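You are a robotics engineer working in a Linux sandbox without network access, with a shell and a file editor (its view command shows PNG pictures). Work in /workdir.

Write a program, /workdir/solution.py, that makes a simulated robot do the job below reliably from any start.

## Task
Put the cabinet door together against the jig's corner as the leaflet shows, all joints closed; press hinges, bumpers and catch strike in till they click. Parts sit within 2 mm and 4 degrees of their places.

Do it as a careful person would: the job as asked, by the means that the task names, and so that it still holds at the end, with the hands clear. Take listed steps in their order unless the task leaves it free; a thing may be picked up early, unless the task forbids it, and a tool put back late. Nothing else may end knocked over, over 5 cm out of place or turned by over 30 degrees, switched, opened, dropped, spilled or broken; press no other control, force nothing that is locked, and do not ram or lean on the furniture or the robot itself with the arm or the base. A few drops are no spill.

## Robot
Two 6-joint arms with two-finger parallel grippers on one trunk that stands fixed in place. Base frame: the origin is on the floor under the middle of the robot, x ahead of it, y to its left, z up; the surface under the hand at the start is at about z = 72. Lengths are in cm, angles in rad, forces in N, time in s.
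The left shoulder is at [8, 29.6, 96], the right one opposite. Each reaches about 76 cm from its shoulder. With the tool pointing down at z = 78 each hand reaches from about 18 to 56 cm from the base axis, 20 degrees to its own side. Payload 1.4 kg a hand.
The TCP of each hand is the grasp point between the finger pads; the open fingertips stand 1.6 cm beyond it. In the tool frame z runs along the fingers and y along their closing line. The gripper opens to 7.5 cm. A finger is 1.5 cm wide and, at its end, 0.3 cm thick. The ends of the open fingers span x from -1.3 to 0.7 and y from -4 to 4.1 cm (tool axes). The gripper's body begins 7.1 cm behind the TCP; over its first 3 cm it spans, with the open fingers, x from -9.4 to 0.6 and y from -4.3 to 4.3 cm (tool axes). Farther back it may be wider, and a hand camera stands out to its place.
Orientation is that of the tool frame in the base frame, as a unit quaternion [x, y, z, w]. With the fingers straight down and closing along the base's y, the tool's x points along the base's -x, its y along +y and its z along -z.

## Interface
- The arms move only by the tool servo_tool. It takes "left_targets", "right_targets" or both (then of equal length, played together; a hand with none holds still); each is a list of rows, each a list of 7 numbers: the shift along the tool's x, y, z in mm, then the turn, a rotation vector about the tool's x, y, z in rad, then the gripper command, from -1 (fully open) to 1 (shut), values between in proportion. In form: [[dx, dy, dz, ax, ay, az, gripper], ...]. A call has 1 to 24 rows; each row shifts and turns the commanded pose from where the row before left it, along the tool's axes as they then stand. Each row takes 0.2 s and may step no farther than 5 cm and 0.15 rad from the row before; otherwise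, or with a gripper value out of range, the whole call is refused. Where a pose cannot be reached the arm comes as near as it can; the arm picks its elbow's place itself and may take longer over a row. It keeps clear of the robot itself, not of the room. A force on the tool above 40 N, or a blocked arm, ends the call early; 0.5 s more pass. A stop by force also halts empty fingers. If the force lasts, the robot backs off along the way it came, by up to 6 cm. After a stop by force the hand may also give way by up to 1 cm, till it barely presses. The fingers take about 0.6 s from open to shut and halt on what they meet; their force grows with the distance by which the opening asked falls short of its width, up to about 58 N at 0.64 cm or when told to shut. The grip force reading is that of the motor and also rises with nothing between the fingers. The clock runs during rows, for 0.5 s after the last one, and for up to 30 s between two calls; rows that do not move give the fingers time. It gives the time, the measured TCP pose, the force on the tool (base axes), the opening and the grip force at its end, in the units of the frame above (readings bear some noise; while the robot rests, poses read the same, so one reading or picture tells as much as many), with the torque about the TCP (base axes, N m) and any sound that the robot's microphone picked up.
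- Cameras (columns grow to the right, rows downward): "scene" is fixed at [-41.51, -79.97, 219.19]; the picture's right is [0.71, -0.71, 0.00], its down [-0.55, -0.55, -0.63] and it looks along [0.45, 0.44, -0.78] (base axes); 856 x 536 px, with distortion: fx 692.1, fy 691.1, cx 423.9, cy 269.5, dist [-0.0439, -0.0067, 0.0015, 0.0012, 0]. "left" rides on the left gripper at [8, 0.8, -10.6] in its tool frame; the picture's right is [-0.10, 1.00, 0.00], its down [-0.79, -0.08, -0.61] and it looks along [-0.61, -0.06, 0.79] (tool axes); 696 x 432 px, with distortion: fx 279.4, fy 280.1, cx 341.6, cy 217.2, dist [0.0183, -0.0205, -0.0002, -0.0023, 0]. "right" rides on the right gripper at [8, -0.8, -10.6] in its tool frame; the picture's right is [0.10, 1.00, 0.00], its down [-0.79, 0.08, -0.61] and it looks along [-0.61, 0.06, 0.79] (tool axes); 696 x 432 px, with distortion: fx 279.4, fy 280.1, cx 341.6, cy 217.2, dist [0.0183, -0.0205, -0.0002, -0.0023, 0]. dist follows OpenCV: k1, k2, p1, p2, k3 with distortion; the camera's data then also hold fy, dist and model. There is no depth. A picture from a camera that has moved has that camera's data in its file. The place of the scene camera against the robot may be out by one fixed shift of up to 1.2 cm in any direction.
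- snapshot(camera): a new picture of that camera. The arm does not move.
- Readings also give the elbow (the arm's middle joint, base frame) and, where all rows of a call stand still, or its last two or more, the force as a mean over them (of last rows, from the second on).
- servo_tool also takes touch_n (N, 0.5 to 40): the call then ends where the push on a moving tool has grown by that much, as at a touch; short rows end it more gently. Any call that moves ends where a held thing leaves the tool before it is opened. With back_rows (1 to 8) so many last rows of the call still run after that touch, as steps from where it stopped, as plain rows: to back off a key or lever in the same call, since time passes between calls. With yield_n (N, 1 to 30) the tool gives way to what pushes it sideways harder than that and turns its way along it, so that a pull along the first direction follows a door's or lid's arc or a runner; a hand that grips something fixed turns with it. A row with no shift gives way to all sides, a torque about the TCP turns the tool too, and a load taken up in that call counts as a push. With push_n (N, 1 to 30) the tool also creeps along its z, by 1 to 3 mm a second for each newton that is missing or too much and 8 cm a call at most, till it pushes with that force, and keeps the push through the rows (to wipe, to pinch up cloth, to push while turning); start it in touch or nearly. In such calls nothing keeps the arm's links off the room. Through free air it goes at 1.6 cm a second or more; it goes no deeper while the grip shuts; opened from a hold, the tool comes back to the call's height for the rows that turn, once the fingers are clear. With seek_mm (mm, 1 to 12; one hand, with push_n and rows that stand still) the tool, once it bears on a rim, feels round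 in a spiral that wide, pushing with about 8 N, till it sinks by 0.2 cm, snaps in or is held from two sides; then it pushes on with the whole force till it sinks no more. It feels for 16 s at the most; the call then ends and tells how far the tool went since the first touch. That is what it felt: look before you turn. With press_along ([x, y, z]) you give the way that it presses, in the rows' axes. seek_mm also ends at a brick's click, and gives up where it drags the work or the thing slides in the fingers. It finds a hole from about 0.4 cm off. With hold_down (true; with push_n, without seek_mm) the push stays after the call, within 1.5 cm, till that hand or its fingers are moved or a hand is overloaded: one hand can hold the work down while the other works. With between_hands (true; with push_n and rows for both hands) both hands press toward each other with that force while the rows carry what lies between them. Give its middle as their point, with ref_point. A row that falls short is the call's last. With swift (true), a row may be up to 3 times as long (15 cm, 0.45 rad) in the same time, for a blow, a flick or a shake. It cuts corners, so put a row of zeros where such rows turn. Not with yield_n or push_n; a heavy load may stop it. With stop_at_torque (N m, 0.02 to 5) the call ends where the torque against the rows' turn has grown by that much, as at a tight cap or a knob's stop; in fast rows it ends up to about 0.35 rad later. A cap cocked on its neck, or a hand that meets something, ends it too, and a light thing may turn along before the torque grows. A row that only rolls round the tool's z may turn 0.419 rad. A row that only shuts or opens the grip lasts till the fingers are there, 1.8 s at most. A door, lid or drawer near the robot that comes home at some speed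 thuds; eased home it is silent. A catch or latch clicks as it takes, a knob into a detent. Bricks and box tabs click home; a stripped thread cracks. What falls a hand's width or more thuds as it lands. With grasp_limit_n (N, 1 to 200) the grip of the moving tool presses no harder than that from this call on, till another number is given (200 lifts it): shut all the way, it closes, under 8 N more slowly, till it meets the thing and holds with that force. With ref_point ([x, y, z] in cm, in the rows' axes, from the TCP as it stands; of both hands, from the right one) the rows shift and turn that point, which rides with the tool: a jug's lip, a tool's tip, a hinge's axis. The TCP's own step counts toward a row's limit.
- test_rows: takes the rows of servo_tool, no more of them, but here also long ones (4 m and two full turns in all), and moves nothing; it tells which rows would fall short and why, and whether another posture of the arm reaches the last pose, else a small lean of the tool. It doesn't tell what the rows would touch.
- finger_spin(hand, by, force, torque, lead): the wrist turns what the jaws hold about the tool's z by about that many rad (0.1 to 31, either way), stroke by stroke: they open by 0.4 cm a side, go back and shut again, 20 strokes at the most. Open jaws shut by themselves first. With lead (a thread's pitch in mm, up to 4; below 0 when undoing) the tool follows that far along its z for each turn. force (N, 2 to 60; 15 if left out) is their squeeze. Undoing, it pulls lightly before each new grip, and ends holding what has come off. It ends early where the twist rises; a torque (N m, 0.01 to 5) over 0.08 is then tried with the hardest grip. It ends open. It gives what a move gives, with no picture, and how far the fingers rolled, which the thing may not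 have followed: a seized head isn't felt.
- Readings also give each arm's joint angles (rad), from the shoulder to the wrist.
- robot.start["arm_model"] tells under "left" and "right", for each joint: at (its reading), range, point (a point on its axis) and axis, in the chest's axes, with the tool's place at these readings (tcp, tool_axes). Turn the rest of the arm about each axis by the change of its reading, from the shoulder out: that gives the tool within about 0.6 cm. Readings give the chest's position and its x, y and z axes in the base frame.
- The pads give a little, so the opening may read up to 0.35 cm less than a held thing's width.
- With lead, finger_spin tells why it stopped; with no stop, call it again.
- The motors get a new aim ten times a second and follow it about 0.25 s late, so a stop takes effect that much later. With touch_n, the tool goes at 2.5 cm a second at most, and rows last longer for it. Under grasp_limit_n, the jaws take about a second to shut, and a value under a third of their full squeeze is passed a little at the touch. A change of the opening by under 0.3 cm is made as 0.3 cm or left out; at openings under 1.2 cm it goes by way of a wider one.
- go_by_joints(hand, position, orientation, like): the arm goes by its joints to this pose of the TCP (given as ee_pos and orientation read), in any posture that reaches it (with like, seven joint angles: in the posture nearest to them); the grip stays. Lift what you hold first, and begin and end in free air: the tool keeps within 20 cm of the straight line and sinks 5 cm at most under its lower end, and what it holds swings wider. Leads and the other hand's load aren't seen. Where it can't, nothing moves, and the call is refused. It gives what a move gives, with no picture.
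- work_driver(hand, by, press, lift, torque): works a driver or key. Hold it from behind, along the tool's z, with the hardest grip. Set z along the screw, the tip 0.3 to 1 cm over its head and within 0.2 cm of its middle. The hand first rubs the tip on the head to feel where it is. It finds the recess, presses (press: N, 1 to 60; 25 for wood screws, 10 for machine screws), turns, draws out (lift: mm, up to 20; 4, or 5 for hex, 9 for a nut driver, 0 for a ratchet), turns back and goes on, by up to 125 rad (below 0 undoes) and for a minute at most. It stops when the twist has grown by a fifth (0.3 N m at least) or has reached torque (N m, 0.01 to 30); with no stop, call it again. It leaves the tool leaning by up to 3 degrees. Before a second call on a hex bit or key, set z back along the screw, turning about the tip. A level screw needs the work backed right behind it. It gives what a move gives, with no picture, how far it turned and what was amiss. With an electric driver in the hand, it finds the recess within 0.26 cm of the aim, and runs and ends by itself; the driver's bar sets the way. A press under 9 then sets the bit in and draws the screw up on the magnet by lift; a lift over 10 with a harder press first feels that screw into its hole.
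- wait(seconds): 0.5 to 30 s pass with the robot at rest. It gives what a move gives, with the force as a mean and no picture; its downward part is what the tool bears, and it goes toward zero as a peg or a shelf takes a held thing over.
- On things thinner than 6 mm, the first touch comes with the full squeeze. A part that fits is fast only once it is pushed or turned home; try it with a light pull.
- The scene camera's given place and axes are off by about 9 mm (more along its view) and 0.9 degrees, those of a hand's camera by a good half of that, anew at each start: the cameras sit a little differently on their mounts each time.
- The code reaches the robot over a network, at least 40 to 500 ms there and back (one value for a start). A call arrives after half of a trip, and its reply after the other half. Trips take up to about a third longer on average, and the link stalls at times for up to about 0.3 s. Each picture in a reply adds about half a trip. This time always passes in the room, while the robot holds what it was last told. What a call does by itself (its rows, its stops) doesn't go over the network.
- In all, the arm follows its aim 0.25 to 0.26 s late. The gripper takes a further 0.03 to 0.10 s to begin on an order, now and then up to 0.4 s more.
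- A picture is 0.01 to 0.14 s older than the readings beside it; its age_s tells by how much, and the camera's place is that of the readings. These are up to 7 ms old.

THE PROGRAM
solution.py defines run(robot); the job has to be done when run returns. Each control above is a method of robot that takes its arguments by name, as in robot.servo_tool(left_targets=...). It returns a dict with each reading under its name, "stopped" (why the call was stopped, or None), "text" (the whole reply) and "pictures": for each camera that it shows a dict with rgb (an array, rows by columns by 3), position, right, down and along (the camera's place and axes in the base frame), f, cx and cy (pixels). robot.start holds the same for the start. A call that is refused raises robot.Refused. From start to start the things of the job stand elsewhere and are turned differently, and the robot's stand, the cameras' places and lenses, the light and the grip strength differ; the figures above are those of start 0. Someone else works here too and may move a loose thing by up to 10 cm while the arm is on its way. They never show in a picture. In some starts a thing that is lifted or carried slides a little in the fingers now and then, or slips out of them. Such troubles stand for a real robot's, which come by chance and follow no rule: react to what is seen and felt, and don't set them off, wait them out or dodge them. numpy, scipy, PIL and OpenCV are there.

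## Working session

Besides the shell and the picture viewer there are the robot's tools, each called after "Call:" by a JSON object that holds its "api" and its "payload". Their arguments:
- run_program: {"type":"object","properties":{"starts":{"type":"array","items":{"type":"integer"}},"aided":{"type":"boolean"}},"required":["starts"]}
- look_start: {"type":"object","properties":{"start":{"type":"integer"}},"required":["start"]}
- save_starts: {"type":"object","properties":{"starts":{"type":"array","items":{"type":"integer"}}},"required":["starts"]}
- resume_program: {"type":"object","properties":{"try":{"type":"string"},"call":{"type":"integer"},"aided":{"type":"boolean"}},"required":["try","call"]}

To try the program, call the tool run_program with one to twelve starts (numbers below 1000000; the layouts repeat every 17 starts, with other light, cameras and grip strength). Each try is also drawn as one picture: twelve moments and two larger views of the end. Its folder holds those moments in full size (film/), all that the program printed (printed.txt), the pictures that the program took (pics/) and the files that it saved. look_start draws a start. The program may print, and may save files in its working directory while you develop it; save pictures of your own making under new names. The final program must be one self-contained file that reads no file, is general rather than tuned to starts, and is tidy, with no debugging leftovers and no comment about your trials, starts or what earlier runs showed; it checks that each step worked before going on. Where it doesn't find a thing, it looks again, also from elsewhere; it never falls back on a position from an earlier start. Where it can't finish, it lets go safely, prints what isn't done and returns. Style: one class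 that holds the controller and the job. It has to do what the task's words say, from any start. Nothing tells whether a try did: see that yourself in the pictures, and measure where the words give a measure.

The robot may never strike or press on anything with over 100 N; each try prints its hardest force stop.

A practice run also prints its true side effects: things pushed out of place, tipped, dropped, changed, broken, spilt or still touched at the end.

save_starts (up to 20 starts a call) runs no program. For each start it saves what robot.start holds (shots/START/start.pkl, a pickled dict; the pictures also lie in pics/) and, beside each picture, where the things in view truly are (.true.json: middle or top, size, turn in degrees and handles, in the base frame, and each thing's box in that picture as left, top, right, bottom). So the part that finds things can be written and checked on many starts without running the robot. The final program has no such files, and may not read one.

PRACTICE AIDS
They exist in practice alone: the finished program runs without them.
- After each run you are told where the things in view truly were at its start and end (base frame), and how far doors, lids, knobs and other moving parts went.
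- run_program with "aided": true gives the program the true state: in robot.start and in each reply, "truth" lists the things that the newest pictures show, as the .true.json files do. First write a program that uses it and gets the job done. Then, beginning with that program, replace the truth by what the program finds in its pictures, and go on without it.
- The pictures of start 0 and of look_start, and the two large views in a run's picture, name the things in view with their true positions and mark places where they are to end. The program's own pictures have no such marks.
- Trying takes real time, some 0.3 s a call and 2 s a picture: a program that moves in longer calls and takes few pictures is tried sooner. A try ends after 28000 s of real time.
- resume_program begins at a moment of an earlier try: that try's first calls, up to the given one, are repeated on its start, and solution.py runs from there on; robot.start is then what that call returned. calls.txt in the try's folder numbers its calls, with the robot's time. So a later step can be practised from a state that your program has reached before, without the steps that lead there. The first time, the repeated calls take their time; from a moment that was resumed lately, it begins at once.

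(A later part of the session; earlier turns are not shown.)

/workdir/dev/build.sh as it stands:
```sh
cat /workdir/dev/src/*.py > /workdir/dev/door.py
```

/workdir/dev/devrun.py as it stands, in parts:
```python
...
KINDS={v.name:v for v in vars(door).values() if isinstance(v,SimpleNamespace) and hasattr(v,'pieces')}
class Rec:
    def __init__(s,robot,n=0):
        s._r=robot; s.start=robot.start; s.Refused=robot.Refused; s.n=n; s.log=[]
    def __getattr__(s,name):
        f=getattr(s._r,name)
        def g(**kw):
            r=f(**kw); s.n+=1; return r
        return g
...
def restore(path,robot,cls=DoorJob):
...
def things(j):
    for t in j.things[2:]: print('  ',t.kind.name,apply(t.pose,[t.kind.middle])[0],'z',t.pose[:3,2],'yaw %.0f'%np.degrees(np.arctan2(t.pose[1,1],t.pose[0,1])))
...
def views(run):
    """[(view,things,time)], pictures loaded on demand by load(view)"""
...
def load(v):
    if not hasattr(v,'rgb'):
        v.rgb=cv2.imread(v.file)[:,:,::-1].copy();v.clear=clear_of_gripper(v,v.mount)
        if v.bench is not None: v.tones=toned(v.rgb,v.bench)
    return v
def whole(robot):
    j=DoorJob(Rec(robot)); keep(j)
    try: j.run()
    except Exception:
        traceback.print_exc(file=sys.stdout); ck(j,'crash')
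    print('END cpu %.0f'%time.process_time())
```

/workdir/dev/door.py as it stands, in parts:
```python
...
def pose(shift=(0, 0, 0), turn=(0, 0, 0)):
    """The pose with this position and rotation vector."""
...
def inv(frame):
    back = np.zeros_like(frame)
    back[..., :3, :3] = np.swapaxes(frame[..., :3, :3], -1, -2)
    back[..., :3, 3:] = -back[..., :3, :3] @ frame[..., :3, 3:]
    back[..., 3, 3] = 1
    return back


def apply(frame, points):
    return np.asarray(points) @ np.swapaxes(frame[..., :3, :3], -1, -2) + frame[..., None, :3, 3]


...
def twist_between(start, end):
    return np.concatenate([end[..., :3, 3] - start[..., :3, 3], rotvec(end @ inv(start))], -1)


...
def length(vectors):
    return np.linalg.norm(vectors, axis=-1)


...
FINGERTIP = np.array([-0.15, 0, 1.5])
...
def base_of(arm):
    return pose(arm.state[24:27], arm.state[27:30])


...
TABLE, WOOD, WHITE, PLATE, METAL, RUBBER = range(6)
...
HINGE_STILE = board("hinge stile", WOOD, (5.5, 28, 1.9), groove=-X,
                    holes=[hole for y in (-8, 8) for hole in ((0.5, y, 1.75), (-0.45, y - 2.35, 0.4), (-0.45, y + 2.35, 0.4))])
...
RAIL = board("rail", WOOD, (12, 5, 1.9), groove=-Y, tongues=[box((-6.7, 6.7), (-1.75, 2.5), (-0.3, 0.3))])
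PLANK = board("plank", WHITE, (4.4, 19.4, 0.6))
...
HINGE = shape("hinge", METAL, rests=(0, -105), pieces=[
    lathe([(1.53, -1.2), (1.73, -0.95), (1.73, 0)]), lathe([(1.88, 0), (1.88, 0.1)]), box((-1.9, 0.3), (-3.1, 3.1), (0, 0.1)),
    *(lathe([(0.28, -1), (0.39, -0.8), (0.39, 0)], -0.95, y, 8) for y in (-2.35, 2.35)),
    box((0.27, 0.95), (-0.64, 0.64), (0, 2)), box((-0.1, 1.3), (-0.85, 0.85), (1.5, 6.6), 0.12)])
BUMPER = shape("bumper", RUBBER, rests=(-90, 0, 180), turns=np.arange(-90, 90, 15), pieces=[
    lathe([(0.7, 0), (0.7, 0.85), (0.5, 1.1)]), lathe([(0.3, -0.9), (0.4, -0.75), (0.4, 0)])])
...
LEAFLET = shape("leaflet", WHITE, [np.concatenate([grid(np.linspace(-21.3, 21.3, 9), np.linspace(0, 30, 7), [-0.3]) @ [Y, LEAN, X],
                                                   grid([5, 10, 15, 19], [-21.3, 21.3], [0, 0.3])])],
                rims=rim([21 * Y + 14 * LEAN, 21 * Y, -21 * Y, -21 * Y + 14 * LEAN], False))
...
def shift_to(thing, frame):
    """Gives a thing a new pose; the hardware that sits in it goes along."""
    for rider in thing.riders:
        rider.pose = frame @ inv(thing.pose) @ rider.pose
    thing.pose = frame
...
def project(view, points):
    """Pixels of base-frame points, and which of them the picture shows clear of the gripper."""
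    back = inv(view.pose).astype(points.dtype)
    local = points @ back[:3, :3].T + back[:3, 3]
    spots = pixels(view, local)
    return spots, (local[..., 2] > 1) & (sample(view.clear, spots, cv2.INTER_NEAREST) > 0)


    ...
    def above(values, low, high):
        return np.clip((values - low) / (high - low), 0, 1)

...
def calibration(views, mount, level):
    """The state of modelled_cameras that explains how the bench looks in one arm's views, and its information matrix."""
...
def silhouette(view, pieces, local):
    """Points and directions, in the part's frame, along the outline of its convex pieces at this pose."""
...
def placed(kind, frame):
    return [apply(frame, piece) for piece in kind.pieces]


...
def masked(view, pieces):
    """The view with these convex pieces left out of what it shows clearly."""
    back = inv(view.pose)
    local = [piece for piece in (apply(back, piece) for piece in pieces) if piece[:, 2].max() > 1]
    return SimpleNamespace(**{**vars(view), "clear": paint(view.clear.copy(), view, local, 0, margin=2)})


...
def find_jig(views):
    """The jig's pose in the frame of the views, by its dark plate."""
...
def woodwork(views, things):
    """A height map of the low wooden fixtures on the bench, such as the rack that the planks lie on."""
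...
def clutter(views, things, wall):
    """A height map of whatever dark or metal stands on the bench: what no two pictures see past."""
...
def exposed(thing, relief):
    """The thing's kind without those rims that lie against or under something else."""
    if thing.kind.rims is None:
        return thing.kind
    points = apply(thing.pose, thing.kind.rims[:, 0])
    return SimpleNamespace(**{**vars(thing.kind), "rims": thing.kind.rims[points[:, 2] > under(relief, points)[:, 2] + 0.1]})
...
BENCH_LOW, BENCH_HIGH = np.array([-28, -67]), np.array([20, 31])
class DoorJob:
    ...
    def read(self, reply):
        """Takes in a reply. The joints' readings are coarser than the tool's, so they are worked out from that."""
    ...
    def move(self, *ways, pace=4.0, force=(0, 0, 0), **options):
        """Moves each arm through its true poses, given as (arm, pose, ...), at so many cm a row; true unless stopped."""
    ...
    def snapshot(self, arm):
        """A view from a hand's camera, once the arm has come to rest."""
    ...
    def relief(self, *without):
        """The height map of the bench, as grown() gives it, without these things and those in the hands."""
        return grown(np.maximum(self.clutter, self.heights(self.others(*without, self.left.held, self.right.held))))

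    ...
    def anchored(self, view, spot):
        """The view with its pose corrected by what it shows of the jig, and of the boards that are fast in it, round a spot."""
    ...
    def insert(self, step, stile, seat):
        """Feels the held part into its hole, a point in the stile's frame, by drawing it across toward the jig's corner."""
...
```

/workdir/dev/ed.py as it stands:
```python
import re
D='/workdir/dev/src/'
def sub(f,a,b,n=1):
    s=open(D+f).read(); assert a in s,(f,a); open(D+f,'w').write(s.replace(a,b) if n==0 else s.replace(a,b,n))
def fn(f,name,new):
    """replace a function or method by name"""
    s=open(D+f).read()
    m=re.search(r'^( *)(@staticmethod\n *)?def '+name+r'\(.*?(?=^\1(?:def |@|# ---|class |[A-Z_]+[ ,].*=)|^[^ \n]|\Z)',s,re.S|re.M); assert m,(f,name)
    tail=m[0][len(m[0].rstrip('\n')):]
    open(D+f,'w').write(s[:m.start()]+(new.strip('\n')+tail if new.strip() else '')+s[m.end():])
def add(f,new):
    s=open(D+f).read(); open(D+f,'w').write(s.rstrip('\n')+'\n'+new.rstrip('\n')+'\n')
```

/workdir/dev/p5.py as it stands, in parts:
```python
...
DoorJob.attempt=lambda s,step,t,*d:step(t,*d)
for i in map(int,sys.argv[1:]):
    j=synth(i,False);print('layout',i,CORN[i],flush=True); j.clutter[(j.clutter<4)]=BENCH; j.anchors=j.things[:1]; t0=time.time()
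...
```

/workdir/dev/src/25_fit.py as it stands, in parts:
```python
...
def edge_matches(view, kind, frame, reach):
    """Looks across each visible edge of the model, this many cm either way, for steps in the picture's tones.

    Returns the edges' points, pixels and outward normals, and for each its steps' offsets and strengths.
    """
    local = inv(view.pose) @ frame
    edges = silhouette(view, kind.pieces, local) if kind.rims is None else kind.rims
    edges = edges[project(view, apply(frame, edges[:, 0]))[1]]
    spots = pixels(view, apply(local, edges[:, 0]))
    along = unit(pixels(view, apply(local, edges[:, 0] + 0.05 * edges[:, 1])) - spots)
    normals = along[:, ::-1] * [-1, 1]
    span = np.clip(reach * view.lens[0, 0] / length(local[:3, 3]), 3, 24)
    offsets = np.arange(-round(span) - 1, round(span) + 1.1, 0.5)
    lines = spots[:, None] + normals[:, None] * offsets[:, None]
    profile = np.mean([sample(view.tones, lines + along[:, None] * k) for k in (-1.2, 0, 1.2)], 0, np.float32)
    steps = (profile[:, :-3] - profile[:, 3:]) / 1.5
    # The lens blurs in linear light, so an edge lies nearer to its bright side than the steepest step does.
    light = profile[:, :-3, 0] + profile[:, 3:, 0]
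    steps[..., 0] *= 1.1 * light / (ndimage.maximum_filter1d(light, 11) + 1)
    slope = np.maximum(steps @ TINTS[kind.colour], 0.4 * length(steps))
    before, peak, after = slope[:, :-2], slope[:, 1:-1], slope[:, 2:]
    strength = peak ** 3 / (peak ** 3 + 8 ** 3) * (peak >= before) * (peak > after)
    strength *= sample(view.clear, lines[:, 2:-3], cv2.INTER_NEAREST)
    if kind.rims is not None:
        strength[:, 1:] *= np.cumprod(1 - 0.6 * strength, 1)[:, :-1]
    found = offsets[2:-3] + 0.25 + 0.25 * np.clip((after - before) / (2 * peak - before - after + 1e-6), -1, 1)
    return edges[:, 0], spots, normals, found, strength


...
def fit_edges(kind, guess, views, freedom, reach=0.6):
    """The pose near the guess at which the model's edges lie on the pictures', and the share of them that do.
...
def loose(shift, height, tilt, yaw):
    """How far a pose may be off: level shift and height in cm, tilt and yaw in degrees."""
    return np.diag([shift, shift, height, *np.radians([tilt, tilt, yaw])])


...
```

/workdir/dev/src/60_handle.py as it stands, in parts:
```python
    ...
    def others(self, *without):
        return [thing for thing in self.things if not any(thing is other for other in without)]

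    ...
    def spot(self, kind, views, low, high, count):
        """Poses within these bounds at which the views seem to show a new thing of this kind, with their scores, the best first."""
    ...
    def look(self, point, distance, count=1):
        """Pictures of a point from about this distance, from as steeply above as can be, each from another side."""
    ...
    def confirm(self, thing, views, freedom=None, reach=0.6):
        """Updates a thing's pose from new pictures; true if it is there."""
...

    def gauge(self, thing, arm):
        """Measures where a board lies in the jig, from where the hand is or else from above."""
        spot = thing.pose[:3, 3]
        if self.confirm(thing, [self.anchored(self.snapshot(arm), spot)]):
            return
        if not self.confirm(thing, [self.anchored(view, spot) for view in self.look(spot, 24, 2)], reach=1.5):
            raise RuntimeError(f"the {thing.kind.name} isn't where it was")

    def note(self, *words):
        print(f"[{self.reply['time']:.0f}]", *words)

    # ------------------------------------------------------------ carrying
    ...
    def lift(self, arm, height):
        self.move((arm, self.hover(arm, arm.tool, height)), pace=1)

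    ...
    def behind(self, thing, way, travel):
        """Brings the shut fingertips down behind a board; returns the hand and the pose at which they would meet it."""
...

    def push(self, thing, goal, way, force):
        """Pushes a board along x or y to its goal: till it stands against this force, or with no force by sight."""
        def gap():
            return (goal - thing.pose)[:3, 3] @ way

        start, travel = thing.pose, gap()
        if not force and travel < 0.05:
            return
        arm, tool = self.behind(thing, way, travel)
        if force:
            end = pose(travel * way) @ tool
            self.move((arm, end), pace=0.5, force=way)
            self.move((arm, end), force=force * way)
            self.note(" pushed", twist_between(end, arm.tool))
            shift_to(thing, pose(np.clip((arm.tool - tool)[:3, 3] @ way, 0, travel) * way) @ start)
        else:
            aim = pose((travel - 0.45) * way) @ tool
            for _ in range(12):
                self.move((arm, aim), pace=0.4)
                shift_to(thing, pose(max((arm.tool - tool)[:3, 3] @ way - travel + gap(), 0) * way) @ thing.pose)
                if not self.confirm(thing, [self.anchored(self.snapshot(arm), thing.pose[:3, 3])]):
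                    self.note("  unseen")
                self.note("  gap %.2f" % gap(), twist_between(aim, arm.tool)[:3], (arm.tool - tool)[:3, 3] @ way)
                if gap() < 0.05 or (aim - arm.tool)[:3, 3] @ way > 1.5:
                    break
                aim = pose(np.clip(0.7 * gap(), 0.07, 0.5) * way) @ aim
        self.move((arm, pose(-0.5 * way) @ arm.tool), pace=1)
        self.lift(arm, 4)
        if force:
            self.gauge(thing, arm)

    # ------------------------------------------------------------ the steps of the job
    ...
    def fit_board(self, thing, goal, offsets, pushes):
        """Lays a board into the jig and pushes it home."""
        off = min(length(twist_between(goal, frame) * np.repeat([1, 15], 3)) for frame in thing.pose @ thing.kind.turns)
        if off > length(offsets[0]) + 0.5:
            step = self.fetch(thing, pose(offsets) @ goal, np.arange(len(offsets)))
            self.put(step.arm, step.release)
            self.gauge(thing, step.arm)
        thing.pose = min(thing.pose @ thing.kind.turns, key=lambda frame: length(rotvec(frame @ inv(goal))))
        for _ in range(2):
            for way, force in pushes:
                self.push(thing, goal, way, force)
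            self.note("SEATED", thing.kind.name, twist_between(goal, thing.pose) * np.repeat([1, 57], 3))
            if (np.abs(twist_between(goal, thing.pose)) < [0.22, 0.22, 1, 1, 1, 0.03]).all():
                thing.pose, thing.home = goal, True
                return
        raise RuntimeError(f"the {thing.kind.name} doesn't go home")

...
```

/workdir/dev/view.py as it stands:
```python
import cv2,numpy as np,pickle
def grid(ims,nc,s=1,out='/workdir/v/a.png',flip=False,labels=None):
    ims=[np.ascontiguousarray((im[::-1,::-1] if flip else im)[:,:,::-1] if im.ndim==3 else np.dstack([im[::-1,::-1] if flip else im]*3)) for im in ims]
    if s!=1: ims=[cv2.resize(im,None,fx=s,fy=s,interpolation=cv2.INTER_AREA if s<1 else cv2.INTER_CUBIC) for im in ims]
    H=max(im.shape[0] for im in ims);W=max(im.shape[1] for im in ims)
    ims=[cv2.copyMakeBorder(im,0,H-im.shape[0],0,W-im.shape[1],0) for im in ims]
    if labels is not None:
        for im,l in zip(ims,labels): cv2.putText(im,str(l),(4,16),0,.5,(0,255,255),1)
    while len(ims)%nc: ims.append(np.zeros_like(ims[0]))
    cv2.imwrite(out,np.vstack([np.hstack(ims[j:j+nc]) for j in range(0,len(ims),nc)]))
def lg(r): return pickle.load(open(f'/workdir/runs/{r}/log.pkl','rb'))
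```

```bash
cd /workdir; cut -c1-170 runs/036_start7/printed.txt | head -90; tail -20 dev/o3.txt | cut -c1-150
```

```text
[224] plan hinge stile l 3.0 = 1.1+0.8+1.2+0.0 GOAL [ -7.5 -14.6   1.6] 1.0 z [ 0.13 -0.   -0.99] [-0.   -0.13 -0.99] cam -0.1 -0.1 w 5.5 1.1 
[238]   fit hinge stile 0.95 [0.03 0.06 0.   0.   0.   0.  ] [-11.05  16.87   0.35]
[244]  closed 5.47 [-0.04  0.01 -0.09 -0.    0.   -0.  ]
[248]   fit hinge stile 0.94 [-0.03  0.01  0.01  0.    0.    0.  ] [-11.36  16.88   4.1 ]
[248]  in hand True 5.47 [-0.01  0.37  1.11]
[254]   fit hinge stile 0.9 [-0. -0.  0.  0. -0. -0.] [ -7.73 -14.32   3.96]
[254]  in hand True 5.47 [-0.01  0.37  1.11]
[261]  put 0.05 [-0.02 -0.01  0.05 -0.   -0.   -0.  ]
[267]   anchor 0.91 [ 0.08 -0.05  0.05 -0.13  0.13 -0.09]
[267]   fit hinge stile 0.95 [-0.05  0.05  0.    0.    0.    0.  ] [ -7.56 -14.57   1.57]
[267]  push hinge stile [0. 1. 0.] right cost 4.9 tool [-0.07  0.25 -0.97] [-0.97 -0.26 -0.  ] aside 0 travel 0.57
[288]  pushed [ 0.02 -0.07  0.02 -0.    0.   -0.01]
[293]   anchor 0.81 [ 0.17 -0.07  0.11 -0.54  0.21 -0.2 ]
[293]   fit hinge stile 0.87 [-0.02  0.14  0.    0.    0.   -0.  ] [ -7.58 -13.93   1.57]
[293]  push hinge stile [1. 0. 0.] right cost 2.4 tool [ 0.25 -0.07 -0.97] [-0.26 -0.97 -0.  ] aside 0 travel 4.83
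[309]  pushed [ 0.08 -0.07  0.24 -0.    0.    0.  ]
[315]   anchor 0.90 [ 0.1   0.07 -0.04  0.08  0.47 -0.03]
[315]   fit hinge stile 0.73 [-0.48 -0.08  0.    0.    0.    0.01] [ -3.23 -14.01   1.57]
[315]  push hinge stile [0. 1. 0.] right cost 3.1 tool [ 0.25  0.26 -0.93] [-0.97  0.   -0.26] aside 0 travel 0.01
[329]  pushed [ 0.02  0.16 -0.06 -0.   -0.    0.  ]
[334]   anchor 0.81 [ 0.    0.04  0.04 -0.41  0.1   0.03]
[334]   fit hinge stile 0.51 [ 0.06 -0.44  0.    0.    0.   -0.01] [ -3.16 -14.44   1.57]
[334] SEATED hinge stile [-0.41 -0.44  0.62  0.    0.   -0.2 ]
[334]  push hinge stile [0. 1. 0.] right cost 2.7 tool [ 0.25  0.26 -0.93] [-0.97  0.   -0.26] aside 0 travel 0.44
[346]  pushed [ 0.11  0.17  0.01 -0.   -0.01  0.  ]
[351]   anchor 0.85 [ 0.03  0.01  0.01 -0.37  0.13  0.02]
[351]   fit hinge stile 0.52 [-0.03 -0.42  0.    0.    0.    0.  ] [ -3.19 -14.42   1.57]
[351]  push hinge stile [1. 0. 0.] right cost 2.4 tool [ 0.25 -0.07 -0.97] [-0.26 -0.97 -0.  ] aside 0 travel 0.44
[365]  pushed [ 0.06 -0.01  0.23 -0.    0.   -0.  ]
[371]   anchor 0.81 [ 0.12  0.09 -0.1   0.03  0.48  0.  ]
[371]   fit hinge stile 0.64 [-0.45  0.13  0.    0.    0.    0.01] [ -3.2  -14.29   1.57]
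[371]  push hinge stile [0. 1. 0.] right cost 3.1 tool [ 0.25  0.26 -0.93] [-0.97  0.   -0.26] aside 0 travel 0.29
[383]  pushed [-0.01  0.18  0.04  0.    0.    0.  ]
[389]   anchor 0.85 [ 0.04  0.02  0.03 -0.41  0.16 -0.07]
[389]   fit hinge stile 0.51 [ 0.04 -0.49  0.    0.    0.   -0.01] [ -3.16 -14.49   1.57]
[389] SEATED hinge stile [-0.41 -0.49  0.62  0.    0.   -0.14]
[389] FAILED the hinge stile doesn't go home
[402] find hinge stile 1.0 [ -2.6  -14.     0.95] [0. 0. 1.]
[402] find hinge stile 0.36 [-2.59 -7.67  0.95] [0. 0. 1.]
[402] find hinge stile 0.32 [ -2.61 -21.2    0.95] [0. 0. 1.]
[402] find hinge stile 0.29 [ -2.62 -26.53   0.95] [0. 0. 1.]
[402]  push hinge stile [0. 1. 0.] right cost 2.9 tool [ 0. -0. -1.] [-0.  1. -0.] aside 0 travel -0.00
[418]  pushed [ 0.03  0.04  0.19  0.    0.   -0.  ]
[424]   anchor 0.80 [ 0.02  0.1  -0.12  0.09  0.03  0.11]
[424]   fit hinge stile 0.81 [ 0.   -0.03  0.    0.    0.   -0.  ] [ -2.6  -14.03   0.95]
[424]  push hinge stile [1. 0. 0.] right cost 3.3 tool [ 0.25  0.07 -0.97] [-0.26  0.97 -0.  ] aside 0 travel -0.15
[435]  pushed [ 0.04 -0.15  0.18 -0.    0.   -0.  ]
[440]   anchor 0.90 [ 0.13 -0.02 -0.07 -0.53  0.3  -0.07]
[440]   fit hinge stile 0.9 [ 0.03  0.06  0.    0.    0.   -0.  ] [ -2.72 -13.97   0.95]
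[440]  push hinge stile [0. 1. 0.] right cost 2.7 tool [ 0. -0. -1.] [-0.  1. -0.] aside 0 travel -0.03
[452]  pushed [-0.04  0.04  0.07 -0.    0.   -0.  ]
[458]   anchor 0.80 [ 0.02  0.07 -0.11  0.09  0.02  0.11]
[458]   fit hinge stile 0.83 [ 0.12 -0.02  0.    0.    0.   -0.  ] [ -2.6  -14.02   0.95]
[458] SEATED hinge stile [ 0.15 -0.02  0.    0.    0.   -0.28]
CHECKPOINT b1 call 292 t 459.2
  cpu 18 rss 225
[459] plan rail l 4.3 = 1.1+2.0+1.2+0.0 GOAL [-12.7  -3.5   1. ] 1.0 z [-0.13  0.03 -0.99] [-0.13  0.   -0.99] cam 0.1 0.1 w 5.0 1.9 
[459] plan rail l 15.1 = 1.2+0.8+1.2+12.0 stage [-6.5 20.   0.3] 1.0 z [ 0.13  0.   -0.99] [ 0.    0.13 -0.99] cam -0.1 -0.1 w 5.0 1.1 
[459] plan rail l 4.3 = 1.1+2.0+1.2+0.0 GOAL [-12.7  -3.5   1. ] 1.0 z [-0.13  0.03 -0.99] [-0.13  0.   -0.99] cam 0.1 0.1 w 5.0 1.9 
[471]   fit rail 0.94 [-0.11  0.05  0.    0.    0.    0.  ] [-21.46  25.63   0.35]
[480]  closed 4.9 [-0.19 -0.04 -0.12 -0.    0.   -0.  ]
[483]   fit rail 0.9 [ 0.05 -0.    0.08 -0.   -0.    0.  ] [-21.37  25.62   4.27]
[483]  in hand True 4.9 [-1.01 -0.01  1.93]
[489]   fit rail 0.76 [ 0.01 -0.   -0.01  0.   -0.    0.  ] [-12.59  -3.28   3.81]
[489]  in hand True 4.9 [-1.01  0.    1.95]
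[496]  put -0.09 [ 0.06 -0.04 -0.08 -0.   -0.01 -0.  ]
[502]   anchor 0.88 [-0.01  0.04  0.11  0.1   0.15 -0.1 ]
[502]   fit rail 0.94 [0.05 0.   0.   0.   0.   0.  ] [-12.64  -3.55   0.95]
[502]  push rail [0. 1. 0.] left cost 2.7 tool [-0.07  0.25 -0.97] [-0.97 -0.26 -0.  ] aside 0 travel 1.05
[514]  pushed [-0.   -0.01  0.2  -0.   -0.   -0.01]
[520]   anchor 0.95 [ 0.01  0.03  0.06  0.11  0.08 -0.08]
[520]   fit rail 0.79 [0.11 0.   0.   0.   0.   0.01] [-12.54  -2.5    0.95]
[520]  push rail [1. 0. 0.] left cost 3.3 tool [ 0.25  0.07 -0.97] [-0.26  0.97 -0.  ] aside 0 travel 1.04
[538]  pushed [-0.05  0.08  0.12  0.01  0.    0.  ]
[543]   anchor 0.88 [-0.01 -0.15  0.03  0.08 -0.05  0.25]
[543]   fit rail 0.92 [ 0.11  0.07  0.    0.    0.   -0.01] [-11.45  -2.43   0.95]
[543] SEATED rail [ 0.05  0.07  0.    0.    0.   -0.38]
CHECKPOINT b2 call 343 t 544.8
  cpu 26 rss 225
[545] plan plank r 3.7 = 1.1+1.4+1.2+0.0 GOAL [ -9.  -15.3   0.9] 1.0 z [-0.01 -0.   -1.  ] [ 0.  0. -1.] cam 0.0 -0.0 w 4.4 1.9 
[545] plan plank r 3.7 = 1.1+1.4+1.2+0.0 GOAL [ -9.  -15.3   0.9] 1.0 z [-0.01  0.01 -1.  ] [ 0.  0. -1.] cam 0.0 -0.0 w 4.4 1.9 
[545] plan plank r 4.0 = 1.1+1.8+1.1+0.0 GOAL [ -9.  -15.3   0.9] 1.0 z [ 0.25  0.02 -0.97] [ 0.    0.26 -0.97] cam -0.2 -0.3 w 4.4 1.9 
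[545] plan plank r 3.7 = 1.1+1.4+1.2+0.0 GOAL [ -9.  -15.3   0.9] 1.0 z [-0.01 -0.   -1.  ] [ 0.  0. -1.] cam 0.0 -0.0 w 4.4 1.9 
[558]   fit plank 0.95 [ 0.1  -0.06  0.   -0.   -0.   -0.  ] [-18.34 -50.52   0.81]
[563]  closed 4.36 [-0.07 -0.01 -0.17 -0.   -0.   -0.  ]
[566]   fit plank 0.92 [-0.15 -0.01  0.14 -0.   -0.    0.  ] [-18.42 -50.56   4.77]
[566]  in hand True 4.36 [-0.02 -0.03  0.98]
[576]   fit plank 0.86 [-0.03 -0.06  0.01  0.    0.   -0.  ] [ -9.19 -15.36   3.72]
[576]  in hand True 4.36 [0.01 0.03 0.97]
[582]  put 0.05 [ 0.02 -0.04  0.05 -0.   -0.   -0.  ]
   plan hinge r 34.0 = 3.2+1.4+1.2+28.2 stage [-11.5 -47.5   1.3] -0.3 z [-0.04  0.12 -0.99] [ 0.07  0.11 -0.99] cam -0.1 -0.1 w 1.7 1.9 
   plan hinge r 32.9 = 2.1+1.0+1.4+28.3 stage [-16.5 -40.    1.3] -0.3 z [ 0.  0. -1.] [-0.  0. -1.] cam -0.0 -0.0 w 1.7 1.9 
   plan hinge r 20.6 = 1.6+2.2+3.4+13.5 stage [-16.5 -40.    0.6] 1.0 z [-0.35  0.61 -0.71] [ 0.    0.87 -0.5 ] cam 0.7 -0.9 w 1.7 1.9 
   plan hinge l 6.1 = 3.1+1.5+1.5+0.0 GOAL [-2.2 -6.   1.9] 1.0 z [-0.   -0.13 -0.99] [ 0.13  0.   -0.99] cam -0.1 -0.1 w 1.7 1.9 
    fingertips 0 [ 0.224 -0.129 -0.966] 7.33153559781516
   plan hinge l 4.4 = 1.5+1.5+1.4+0.0 GOAL [ -2.2 -22.    1.9] 1.0 z [ 0.  0. -1.] [ 0.  0. -1.] cam -0.0 -0.0 w 1.7 1.9 
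   plan hinge r 34.0 = 3.2+1.4+1.2+28.2 stage [-11.5 -47.5   1.3] -0.3 z [-0.04  0.12 -0.99] [ 0.07  0.11 -0.99] cam -0.1 -0.1 w 1.7 1.9 
   plan hinge l 4.4 = 1.5+1.5+1.4+0.0 GOAL [ -2.2 -22.    1.9] 1.0 z [ 0.  0. -1.] [ 0.  0. -1.] cam -0.0 -0.0 w 1.7 1.9 
    fingertips 1 [ 0.183  0.183 -0.966] 5.762340224162154
Traceback (most recent call last):
  File "/workdir/dev/p5.py", line 23, in <module>
    j.clear_jig(); j.build(); j.fit_hardware(); j.close_up()
                              ~~~~~~~~~~~~~~^^
  File "/workdir/dev/door.py", line 1948, in fit_hardware
    self.attempt(self.mount, self.choose(kind, stile.pose @ pose([seat])), stile, np.array(seat))
                             ~~~~~~~~~~~^^^^^^^^^^^^^^^^^^^^^^^^^^^^^^^^^
  File "/workdir/dev/door.py", line 1892, in choose
    return min(things, key=effort) if len(things) > 1 else things[0]
                                                           ~~~~~~^^^
IndexError: list index out of range
```

```bash
cd /workdir/dev; cat > v2.py <<'EOF'
from devrun import *
from view import grid as show
def bright(im): return np.clip(255*(im/255.*(90/max(np.median(im),20)))**.8,0,255).astype(np.uint8)
def over(v,ts=None,s=1,kinds=None):
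    load(v);im=cv2.resize(bright(v.rgb),None,fx=s,fy=s,interpolation=cv2.INTER_CUBIC)
    for t in (v.things if ts is None else ts):
        k,f=t.kind,t.pose
        if kinds and k.name not in kinds: continue
        e=silhouette(v,k.pieces,inv(v.pose)@f) if k.rims is None else k.rims
        sp,ok=project(v,apply(f,e[:,0]))
        for p in (sp[ok]+.5)*s-.5: cv2.circle(im,(int(round(p[0])),int(round(p[1]))),int(s>1.5),(255,0,0),-1)
    return im
if __name__=='__main__':
    V=views(sys.argv[1])
    if len(sys.argv)==2: print([(i,round(v.time),v.hand[0]) for i,v in enumerate(V)]);sys.exit()
    T=[float(a) for a in sys.argv[2:]]; W=[min(V,key=lambda v:abs(v.time-t)) for t in T]
    show([over(v) for v in W],min(2,len(W)) if len(W)<5 else 3,1 if len(W)<5 else .75,labels=['%.0f'%v.time for v in W])
EOF
python3 - <<'EOF'
from v2 import *
V=views('036_start7');W=[v for v in V if 620<v.time<640]
show([over(v,[],2)[100:560,440:940] for v in W[:2]]+[over(W[-1],[],2)[100:560,440:940]],3)
EOF
```

```text
(no output)
```

View /workdir/v/a.png

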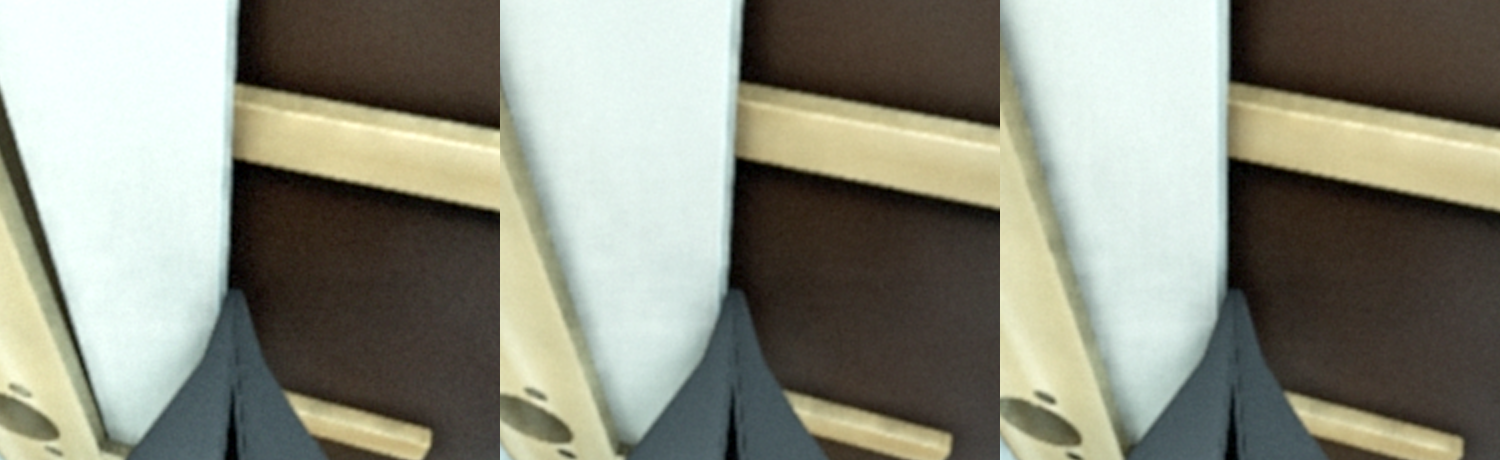

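```bash
cd /workdir/dev; cat > e.py <<'EOF'
from ed import *
sub('25_fit.py','''    edges = edges[project(view, apply(frame, edges[:, 0]))[1]]
''','''    if kind.colour == WHITE and kind is not LEAFLET:
        # A plank's top hardly stands out from its sides, so the lower edges of those that are in view are looked for.
        facing = (np.cross(edges[:, 1], Z) * (inv(local)[:3, 3] - edges[:, 0])).sum(1) > 0
        edges = edges - np.multiply.outer(facing, [2 * kind.half[2] * Z, 0 * Z])
    edges = edges[project(view, apply(frame, edges[:, 0]))[1]]
''')
sub('25_fit.py','''    if kind.rims is not None:
        strength[:, 1:] *=''','''    if kind.colour == WHITE:
        strength *= np.minimum(peak / (peak.max(1, keepdims=True) + 1e-6) * 1.5, 1) ** 2
    elif kind.rims is not None:
        strength[:, 1:] *=''')
EOF
python3 e.py; sh build.sh
cat > a1.py <<'EOF'
from v2 import *
import copy
j=restore('/workdir/runs/036_start7/ck_b3.pkl',None)
V=views('036_start7')
DoorJob.note=lambda s,*w:0
def test(t0,kind,true,guessoff=(0,0,0)):
    v=load(min(V,key=lambda v:abs(v.time-t0)))
    j.things=copy.copy(v.things); t=min([t for t in j.things if t.kind is kind],key=lambda t:length(t.pose[:3,3]-true))
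    t.pose=pose(np.add(true,guessoff))@(t.pose*[1,1,1,0]+np.diag([0,0,0,1]))
    j.anchors=j.things[:1]+[o for o in j.things if o.home]
    w=SimpleNamespace(**vars(v)); out=[]
    for vv in (v,j.anchored(w,t.pose[:3,3])):
        for fr in (loose(.6,0,0,4),loose(.6,.3,0,4)):
            k=exposed(t,j.relief(t)); f,s=fit_edges(k,t.pose,[vv],fr,.6); out.append('%s %.2f'%((f[:3,3]-true),s))
    print(t0,kind.name[:5],*out,sep=' | ')
for t in (315,334,351,371,389,424,440,458): test(t,HINGE_STILE,[-2.75,-14,.95])
test(543,RAIL,[-11.5,-2.5,.95])
for t,x in ((622,-7.94),(626,-7.36),(629,-7.3),(632,-7.21),(635,-7.13),(637,-7.02),(660,-7.02)):
    for g in (-.2,.2): test(t,PLANK,[x,-13.92,.92],(g,0,0))
EOF
python3 a1.py
```

```text
315 | hinge | [0.08 0.11 0.  ] 0.91 | [ 0.12  0.12 -0.06] 0.88 | [0.03 0.05 0.  ] 0.87 | [-0.01  0.04  0.05] 0.92
334 | hinge | [0.09 0.04 0.  ] 0.88 | [ 0.2   0.24 -0.13] 0.92 | [ 0.04 -0.01  0.  ] 0.92 | [ 0.09  0.08 -0.06] 0.92
351 | hinge | [ 0.07 -0.04  0.  ] 0.87 | [ 0.21  0.21 -0.15] 0.93 | [ 0.03 -0.02  0.  ] 0.92 | [ 0.09  0.08 -0.07] 0.93
371 | hinge | [0.08 0.15 0.  ] 0.91 | [ 0.14  0.16 -0.09] 0.90 | [0.03 0.07 0.  ] 0.89 | [-0.01  0.06  0.07] 0.91
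389 | hinge | [0.11 0.03 0.  ] 0.89 | [ 0.22  0.23 -0.13] 0.93 | [0.04 0.01 0.  ] 0.92 | [ 0.07  0.07 -0.04] 0.93
424 | hinge | [0.17 0.12 0.  ] 0.88 | [0.17 0.13 0.03] 0.90 | [ 0.16 -0.03  0.  ] 0.81 | [0.15 0.04 0.16] 0.88
440 | hinge | [0.11 0.01 0.  ] 0.89 | [ 0.21  0.01 -0.14] 0.90 | [0.03 0.03 0.  ] 0.90 | [0.01 0.03 0.03] 0.92
458 | hinge | [0.15 0.1  0.  ] 0.90 | [0.15 0.11 0.02] 0.93 | [ 0.15 -0.02  0.  ] 0.83 | [0.13 0.04 0.15] 0.91
543 | rail | [ 0.05 -0.09  0.  ] 0.92 | [ 0.08 -0.14 -0.08] 0.92 | [0.05 0.07 0.  ] 0.92 | [ 0.09  0.02 -0.09] 0.92
622 | plank | [-0.01  0.04  0.  ] 0.85 | [ 0.11 -0.01 -0.16] 0.92 | [-0.09  0.02  0.  ] 0.92 | [-0.03 -0.   -0.09] 0.92
622 | plank | [0.09 0.   0.  ] 0.77 | [ 0.09  0.   -0.01] 0.77 | [-0.04  0.01  0.  ] 0.78 | [-0.04  0.01 -0.02] 0.78
626 | plank | [ 0.07 -0.01  0.  ] 0.77 | [ 0.07 -0.01  0.02] 0.77 | [-0.04 -0.01  0.  ] 0.78 | [-0.04 -0.01  0.01] 0.78
626 | plank | [0.08 0.   0.  ] 0.77 | [ 0.08  0.   -0.01] 0.77 | [-0.11  0.    0.  ] 0.64 | [-0.1   0.   -0.02] 0.65
629 | plank | [ 0.08 -0.01  0.  ] 0.78 | [ 0.08 -0.01  0.02] 0.78 | [-0.04 -0.01  0.  ] 0.78 | [-0.04 -0.01  0.01] 0.78
629 | plank | [0.08 0.01 0.  ] 0.78 | [ 0.09  0.01 -0.01] 0.78 | [-0.03  0.01  0.  ] 0.78 | [-0.02  0.01 -0.02] 0.78
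632 | plank | [ 0.08 -0.01  0.  ] 0.78 | [ 0.08 -0.01  0.02] 0.78 | [-0.   -0.01  0.  ] 0.78 | [-0.01 -0.01  0.01] 0.78
632 | plank | [0.09 0.   0.  ] 0.78 | [ 0.09  0.   -0.01] 0.78 | [0.01 0.01 0.  ] 0.78 | [ 0.01  0.01 -0.01] 0.78
635 | plank | [ 0.08 -0.01  0.  ] 0.77 | [ 0.08 -0.01  0.02] 0.77 | [-0.02 -0.    0.  ] 0.78 | [-0.03 -0.    0.01] 0.78
635 | plank | [0.09 0.   0.  ] 0.77 | [ 0.09  0.   -0.01] 0.77 | [0.   0.01 0.  ] 0.78 | [ 0.    0.01 -0.01] 0.78
637 | plank | [ 0.08 -0.    0.  ] 0.77 | [ 0.08 -0.    0.02] 0.77 | [-0. -0.  0.] 0.78 | [-0.01 -0.    0.01] 0.78
637 | plank | [0.09 0.   0.  ] 0.77 | [ 0.09  0.   -0.01] 0.77 | [0.01 0.   0.  ] 0.78 | [ 0.02  0.   -0.01] 0.78
660 | plank | [0.26 0.25 0.  ] 0.87 | [0.23 0.22 0.07] 0.87 | [0.12 0.22 0.  ] 0.86 | [0.1  0.19 0.05] 0.86
660 | plank | [0.26 0.25 0.  ] 0.90 | [0.25 0.24 0.03] 0.86 | [0.12 0.22 0.  ] 0.90 | [0.11 0.21 0.01] 0.90
```

```bash
cd /workdir/dev; cat > e.py <<'EOF'
from ed import *
sub('25_fit.py','''        strength *= np.minimum(peak / (peak.max(1, keepdims=True) + 1e-6) * 1.5, 1) ** 2
''','''        strength[:, :-1] *= np.cumprod(1 - 0.8 * strength[:, ::-1], 1)[:, -2::-1]
''')
EOF
python3 e.py; sh build.sh; python3 a1.py | tail -14;python3 - <<'EOF'
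from v2 import *
V=views('036_start7');W=[min(V,key=lambda v:abs(v.time-t)) for t in (660,424)]
show([over(v,[],1) for v in W],2,1.1)
EOF
```

```text
622 | plank | [-0.03 -0.    0.  ] 0.82 | [ 0.11 -0.01 -0.16] 0.89 | [-0.09  0.01  0.  ] 0.91 | [-0.03 -0.   -0.09] 0.90
622 | plank | [0.09 0.   0.  ] 0.69 | [ 0.09  0.   -0.01] 0.73 | [-0.04  0.01  0.  ] 0.74 | [-0.04  0.01 -0.02] 0.74
626 | plank | [ 0.07 -0.01  0.  ] 0.66 | [ 0.06 -0.01  0.02] 0.68 | [-0.04 -0.01  0.  ] 0.68 | [-0.05 -0.01  0.01] 0.69
626 | plank | [-0.05  0.    0.  ] 0.66 | [-0.03  0.   -0.02] 0.64 | [-0.23  0.    0.  ] 0.68 | [-0.21  0.   -0.03] 0.59
629 | plank | [ 0.08 -0.01  0.  ] 0.73 | [ 0.08 -0.01  0.02] 0.73 | [-0.04 -0.01  0.  ] 0.72 | [-0.04 -0.01  0.01] 0.73
629 | plank | [0.09 0.01 0.  ] 0.74 | [ 0.09  0.01 -0.01] 0.74 | [-0.03  0.01  0.  ] 0.74 | [-0.02  0.01 -0.01] 0.73
632 | plank | [ 0.09 -0.01  0.  ] 0.73 | [ 0.08 -0.01  0.02] 0.69 | [-0.   -0.01  0.  ] 0.69 | [-0.01 -0.01  0.01] 0.69
632 | plank | [0.09 0.   0.  ] 0.68 | [ 0.09  0.   -0.01] 0.71 | [0.01 0.01 0.  ] 0.70 | [ 0.01  0.01 -0.01] 0.69
635 | plank | [-0.02 -0.01  0.  ] 0.74 | [-0.03 -0.    0.01] 0.74 | [-0.02 -0.    0.  ] 0.72 | [-0.03 -0.    0.01] 0.72
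635 | plank | [ 0.03 -0.    0.  ] 0.72 | [ 0.03  0.   -0.01] 0.72 | [-0.1  0.   0. ] 0.74 | [ 0.    0.   -0.01] 0.71
637 | plank | [ 0.07 -0.    0.  ] 0.70 | [ 0.07 -0.    0.02] 0.67 | [ 0. -0.  0.] 0.66 | [-0.01 -0.    0.01] 0.68
637 | plank | [0.09 0.   0.  ] 0.67 | [ 0.09  0.   -0.01] 0.71 | [0.01 0.   0.  ] 0.70 | [ 0.01  0.   -0.01] 0.67
660 | plank | [0.26 0.25 0.  ] 0.79 | [0.23 0.22 0.07] 0.82 | [0.11 0.22 0.  ] 0.80 | [0.09 0.19 0.05] 0.85
660 | plank | [0.26 0.25 0.  ] 0.79 | [0.24 0.24 0.03] 0.80 | [0.11 0.22 0.  ] 0.82 | [0.11 0.22 0.01] 0.81
```

View /workdir/v/a.png

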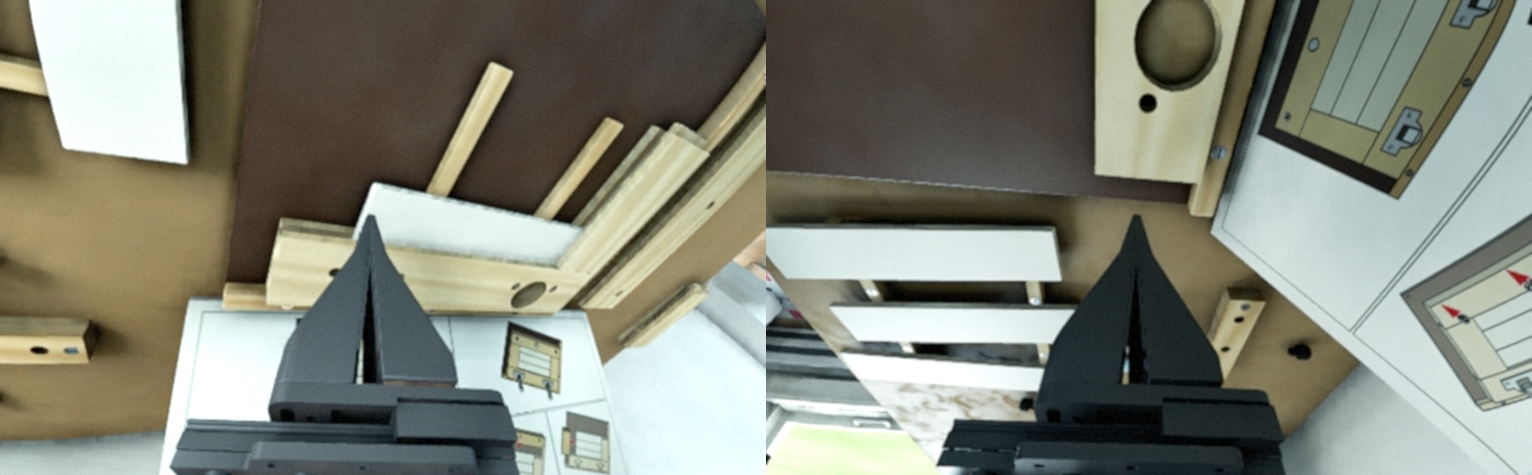

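```bash
cd /workdir/dev; cp src_bak4/25_fit.py src/25_fit.py; cat > e.py <<'EOF'
from ed import *
fn('60_handle.py','anchored','''
    def correction(self, view, spot):
        """The small move that puts a view right, by what it shows round a spot of the jig and of the boards fast in it."""
        rims = []
        for thing in self.anchors:
            points, directions = np.moveaxis(exposed(thing, self.relief(thing)).rims, 1, 0)
            rims.append(np.stack([apply(thing.pose, points) - spot, directions @ thing.pose[:3, :3].T], 1))
        hiding = [piece for thing in self.others(*self.anchors) for piece in placed(thing.kind, thing.pose)]
        frame, share = fit_edges(SimpleNamespace(colour=WOOD, rims=np.concatenate(rims)), pose(spot), [masked(view, hiding)],
                                 loose(0.2, 0.25, 0.4, 0.4), 0.5)
        self.note("  anchor %.2f" % share, twist_between(pose(spot), frame) * np.repeat([1, 57], 3))
        return pose(spot) @ inv(frame) if share > 0.35 else np.eye(4)
''')
fn('60_handle.py','gauge','''
    def gauge(self, thing, arm):
        """Measures where a board lies in the jig, from where the hand is or else from above."""
        for reach in (0.6, 1.5):
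            views = [self.snapshot(arm)] if reach < 1 else self.look(thing.pose[:3, 3], 24, 2)
            for view in views:
                view.pose = self.correction(view, thing.pose[:3, 3]) @ view.pose
            if self.confirm(thing, views, reach=reach):
                return
        raise RuntimeError(f"the {thing.kind.name} isn't where it was")
''')
fn('60_handle.py','push','''
    def push(self, thing, goal, way, force):
        """Pushes a board along x or y to its goal: till it stands against this force, or with no force by sight."""
        start, travel = thing.pose, (goal - thing.pose)[:3, 3] @ way
        if not force and travel < -0.2:
            return
        arm, tool = self.behind(thing, way, travel)
        end = pose(travel * way) @ tool

        def short():
            return (end - arm.tool)[:3] @ np.r_[FINGERTIP, 1] @ way

        if force:
            self.move((arm, end), pace=0.5, force=way)
            self.move((arm, end), force=force * way)
            self.note(" pushed", twist_between(end, arm.tool))
        else:
            aim = pose(-0.45 * way) @ end
            self.move((arm, aim), pace=0.4)
            thing.pose = pose(max(travel - short(), 0) * way) @ start
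            view, tip = self.snapshot(arm), apply(arm.tool, [FINGERTIP])[0]
            end = pose((0.05 + (tip - apply(self.correction(view, tip), [tip])[0]) @ way) * way) @ end
            while 0.04 < short() and (aim - end)[:3, 3] @ way < 1.5:
                aim = pose(np.clip(0.7 * short(), 0.06, 0.4) * way) @ aim
                self.move((arm, aim), pace=0.4)
                self.note("  short %.2f" % short(), twist_between(aim, arm.tool)[:3])
        shift_to(thing, pose(max(travel - max(short(), 0), 0) * way + way[0] * (goal - start)[2, 3] * Z) @ start)
        self.move((arm, pose(-0.5 * way) @ arm.tool), pace=1)
        self.lift(arm, 4)
        self.gauge(thing, arm)
''')
sub('60_handle.py','[0.22, 0.22, 1, 1, 1, 0.03]','[0.33, 0.33, 0.3, 0.1, 0.1, 0.04]')
EOF
python3 e.py; sh build.sh; sed -i 's/^for i in map/DoorJob.choose=(lambda f:lambda s,k,g:f(s,k,g) if s.all(k) else s.things.append(thing_at(k,pose([-15,15,.2]))) or f(s,k,g))(DoorJob.choose)\nfor i in map/' p5.py
(python3 p5.py 5 6 7 8 10 11 12 13 14 15 16 > o3.txt 2>&1 &)
cat > mem.py <<'EOF'
from devrun import *
j=restore('/workdir/runs/025_start7/ck_cal.pkl',None)
r=lambda n:print(n,resource.getrusage(0).ru_maxrss//1024,round(time.process_time()))
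r('start');a=j.left
calibration(a.views,a.state[18:24],-0.0) if 0 else 0
for v in a.views: v.pose=inv(base_of(a))@v.pose
calibration(a.views,a.state[18:24],73);r('cal')
find_jig(a.views);r('jig')
for v in a.views: v.pose=base_of(a)@v.pose
V=j.left.views+j.right.views
j.spot(HINGE_STILE,V,BENCH_LOW,BENCH_HIGH,3);r('spot')
clutter(V,j.things,j.wall);r('clutter')
j.spot(HINGE,V,BENCH_LOW,BENCH_HIGH,3);r('spot')
woodwork(V,j.things);r('wood')
j.spot(BUMPER,V,BENCH_LOW,BENCH_HIGH,3);r('spot')
EOF
python3 mem.py; free -m
```

```text
start 140 1
cal 223 4
jig 225 6
spot 225 8
clutter 225 9
spot 226 15
wood 226 17
spot 226 20
               total        used        free      shared  buff/cache   available
Mem:            3984         474        3352          13         379        3510
Swap:              0           0           0
```

```bash
cd /workdir/dev; python3 - <<'EOF'
s=open('devrun.py').read()
s=s.replace("r=f(**kw); s.n+=1; return r","""if time.time()-T0>LIMIT[0]: LIMIT[0]=1e9; raise TimeoutError
            r=f(**kw); s.n+=1; return r""")
s=s.replace("class Rec:","T0=time.time();LIMIT=[6000]\nclass Rec:")
s=s.replace("    print('END cpu %.0f'%time.process_time())","    print('\\n'*40+'END cpu %.0f wall %.0f'%(time.process_time(),time.time()-T0),'home',''.join(t.kind.name[0] for t in j.things if t.home))")
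open('devrun.py','w').write(s)
EOF
cat > /workdir/solution.py <<'EOF'
import sys; sys.path.insert(0,'/workdir/dev')
from devrun import *
def run(robot): whole(robot)
EOF
sleep 420; grep  "FAIL\|layout\|DRAG\|SKEW\|Error" o3.txt | cut -c1-140 | tr '\n' ';'
```

```text
layout 5 (46.4, 28.8);layout 6 (46.4, 13.8);layout 7 (51.4, 13.8);layout 8 (51.4, 28.8);layout 10 (56.4, 33.8);layout 11 (46.4, 33.8);FAIL no hand gets the bumper to its place;layout 12 (51.4, 23.8);
```

```bash
cd /workdir/dev; grep -A70 "layout 11" o3.txt | grep -v "push\|SEATED" | cut -c1-150 | tail -22;  grep -B8 "FAIL" o3.txt | cut -c1-150
```

```text
layout 11 (46.4, 33.8)
   plan catch strike l 13.8 = 1.1+0.3+1.1+11.2 stage [-24.   15.    0.2] 1.0 z [ 0.16  0.59 -0.79] [ 0.53 -0.3  -0.79] cam 0.6 0.6 w 1.8 1.9 
FAIL no hand gets the bumper to its place
cpu 14 rss 326
layout 12 (51.4, 23.8)
   plan bumper l 5.3 = 2.5+1.5+1.2+0.0 GOAL [-21.2 -25.5   2.3] 1.0 z [ 0.  0. -1.] [ 0.  0. -1.] cam -0.0 -0.0 w 1.4 1.1 
    fingertips 1 [ 0.129  0.224 -0.966] 4.456047649938856
    push hinge stile [0. 1. 0.] right cost 3.4 tool [ 0.483  0.259 -0.837] [-0.866  0.    -0.5  ] aside 0 travel 0.00
    push catch stile [0. 1. 0.] right cost 2.7 tool [-0.067  0.25  -0.966] [-0.966 -0.259 -0.   ] aside 0 travel 0.00
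    push catch stile [1. 0. 0.] left cost 5.1 tool [ 0.25   0.067 -0.966] [-0.259  0.966 -0.   ] aside 0 travel 0.00
cpu 86 rss 326
layout 11 (46.4, 33.8)
   plan catch strike l 13.8 = 1.1+0.3+1.1+11.2 stage [-24.   15.    0.2] 1.0 z [ 0.16  0.59 -0.79] [ 0.53 -0.3  -0.79] cam 0.6 0.6 w 1.8 1.9 
FAIL no hand gets the bumper to its place
```

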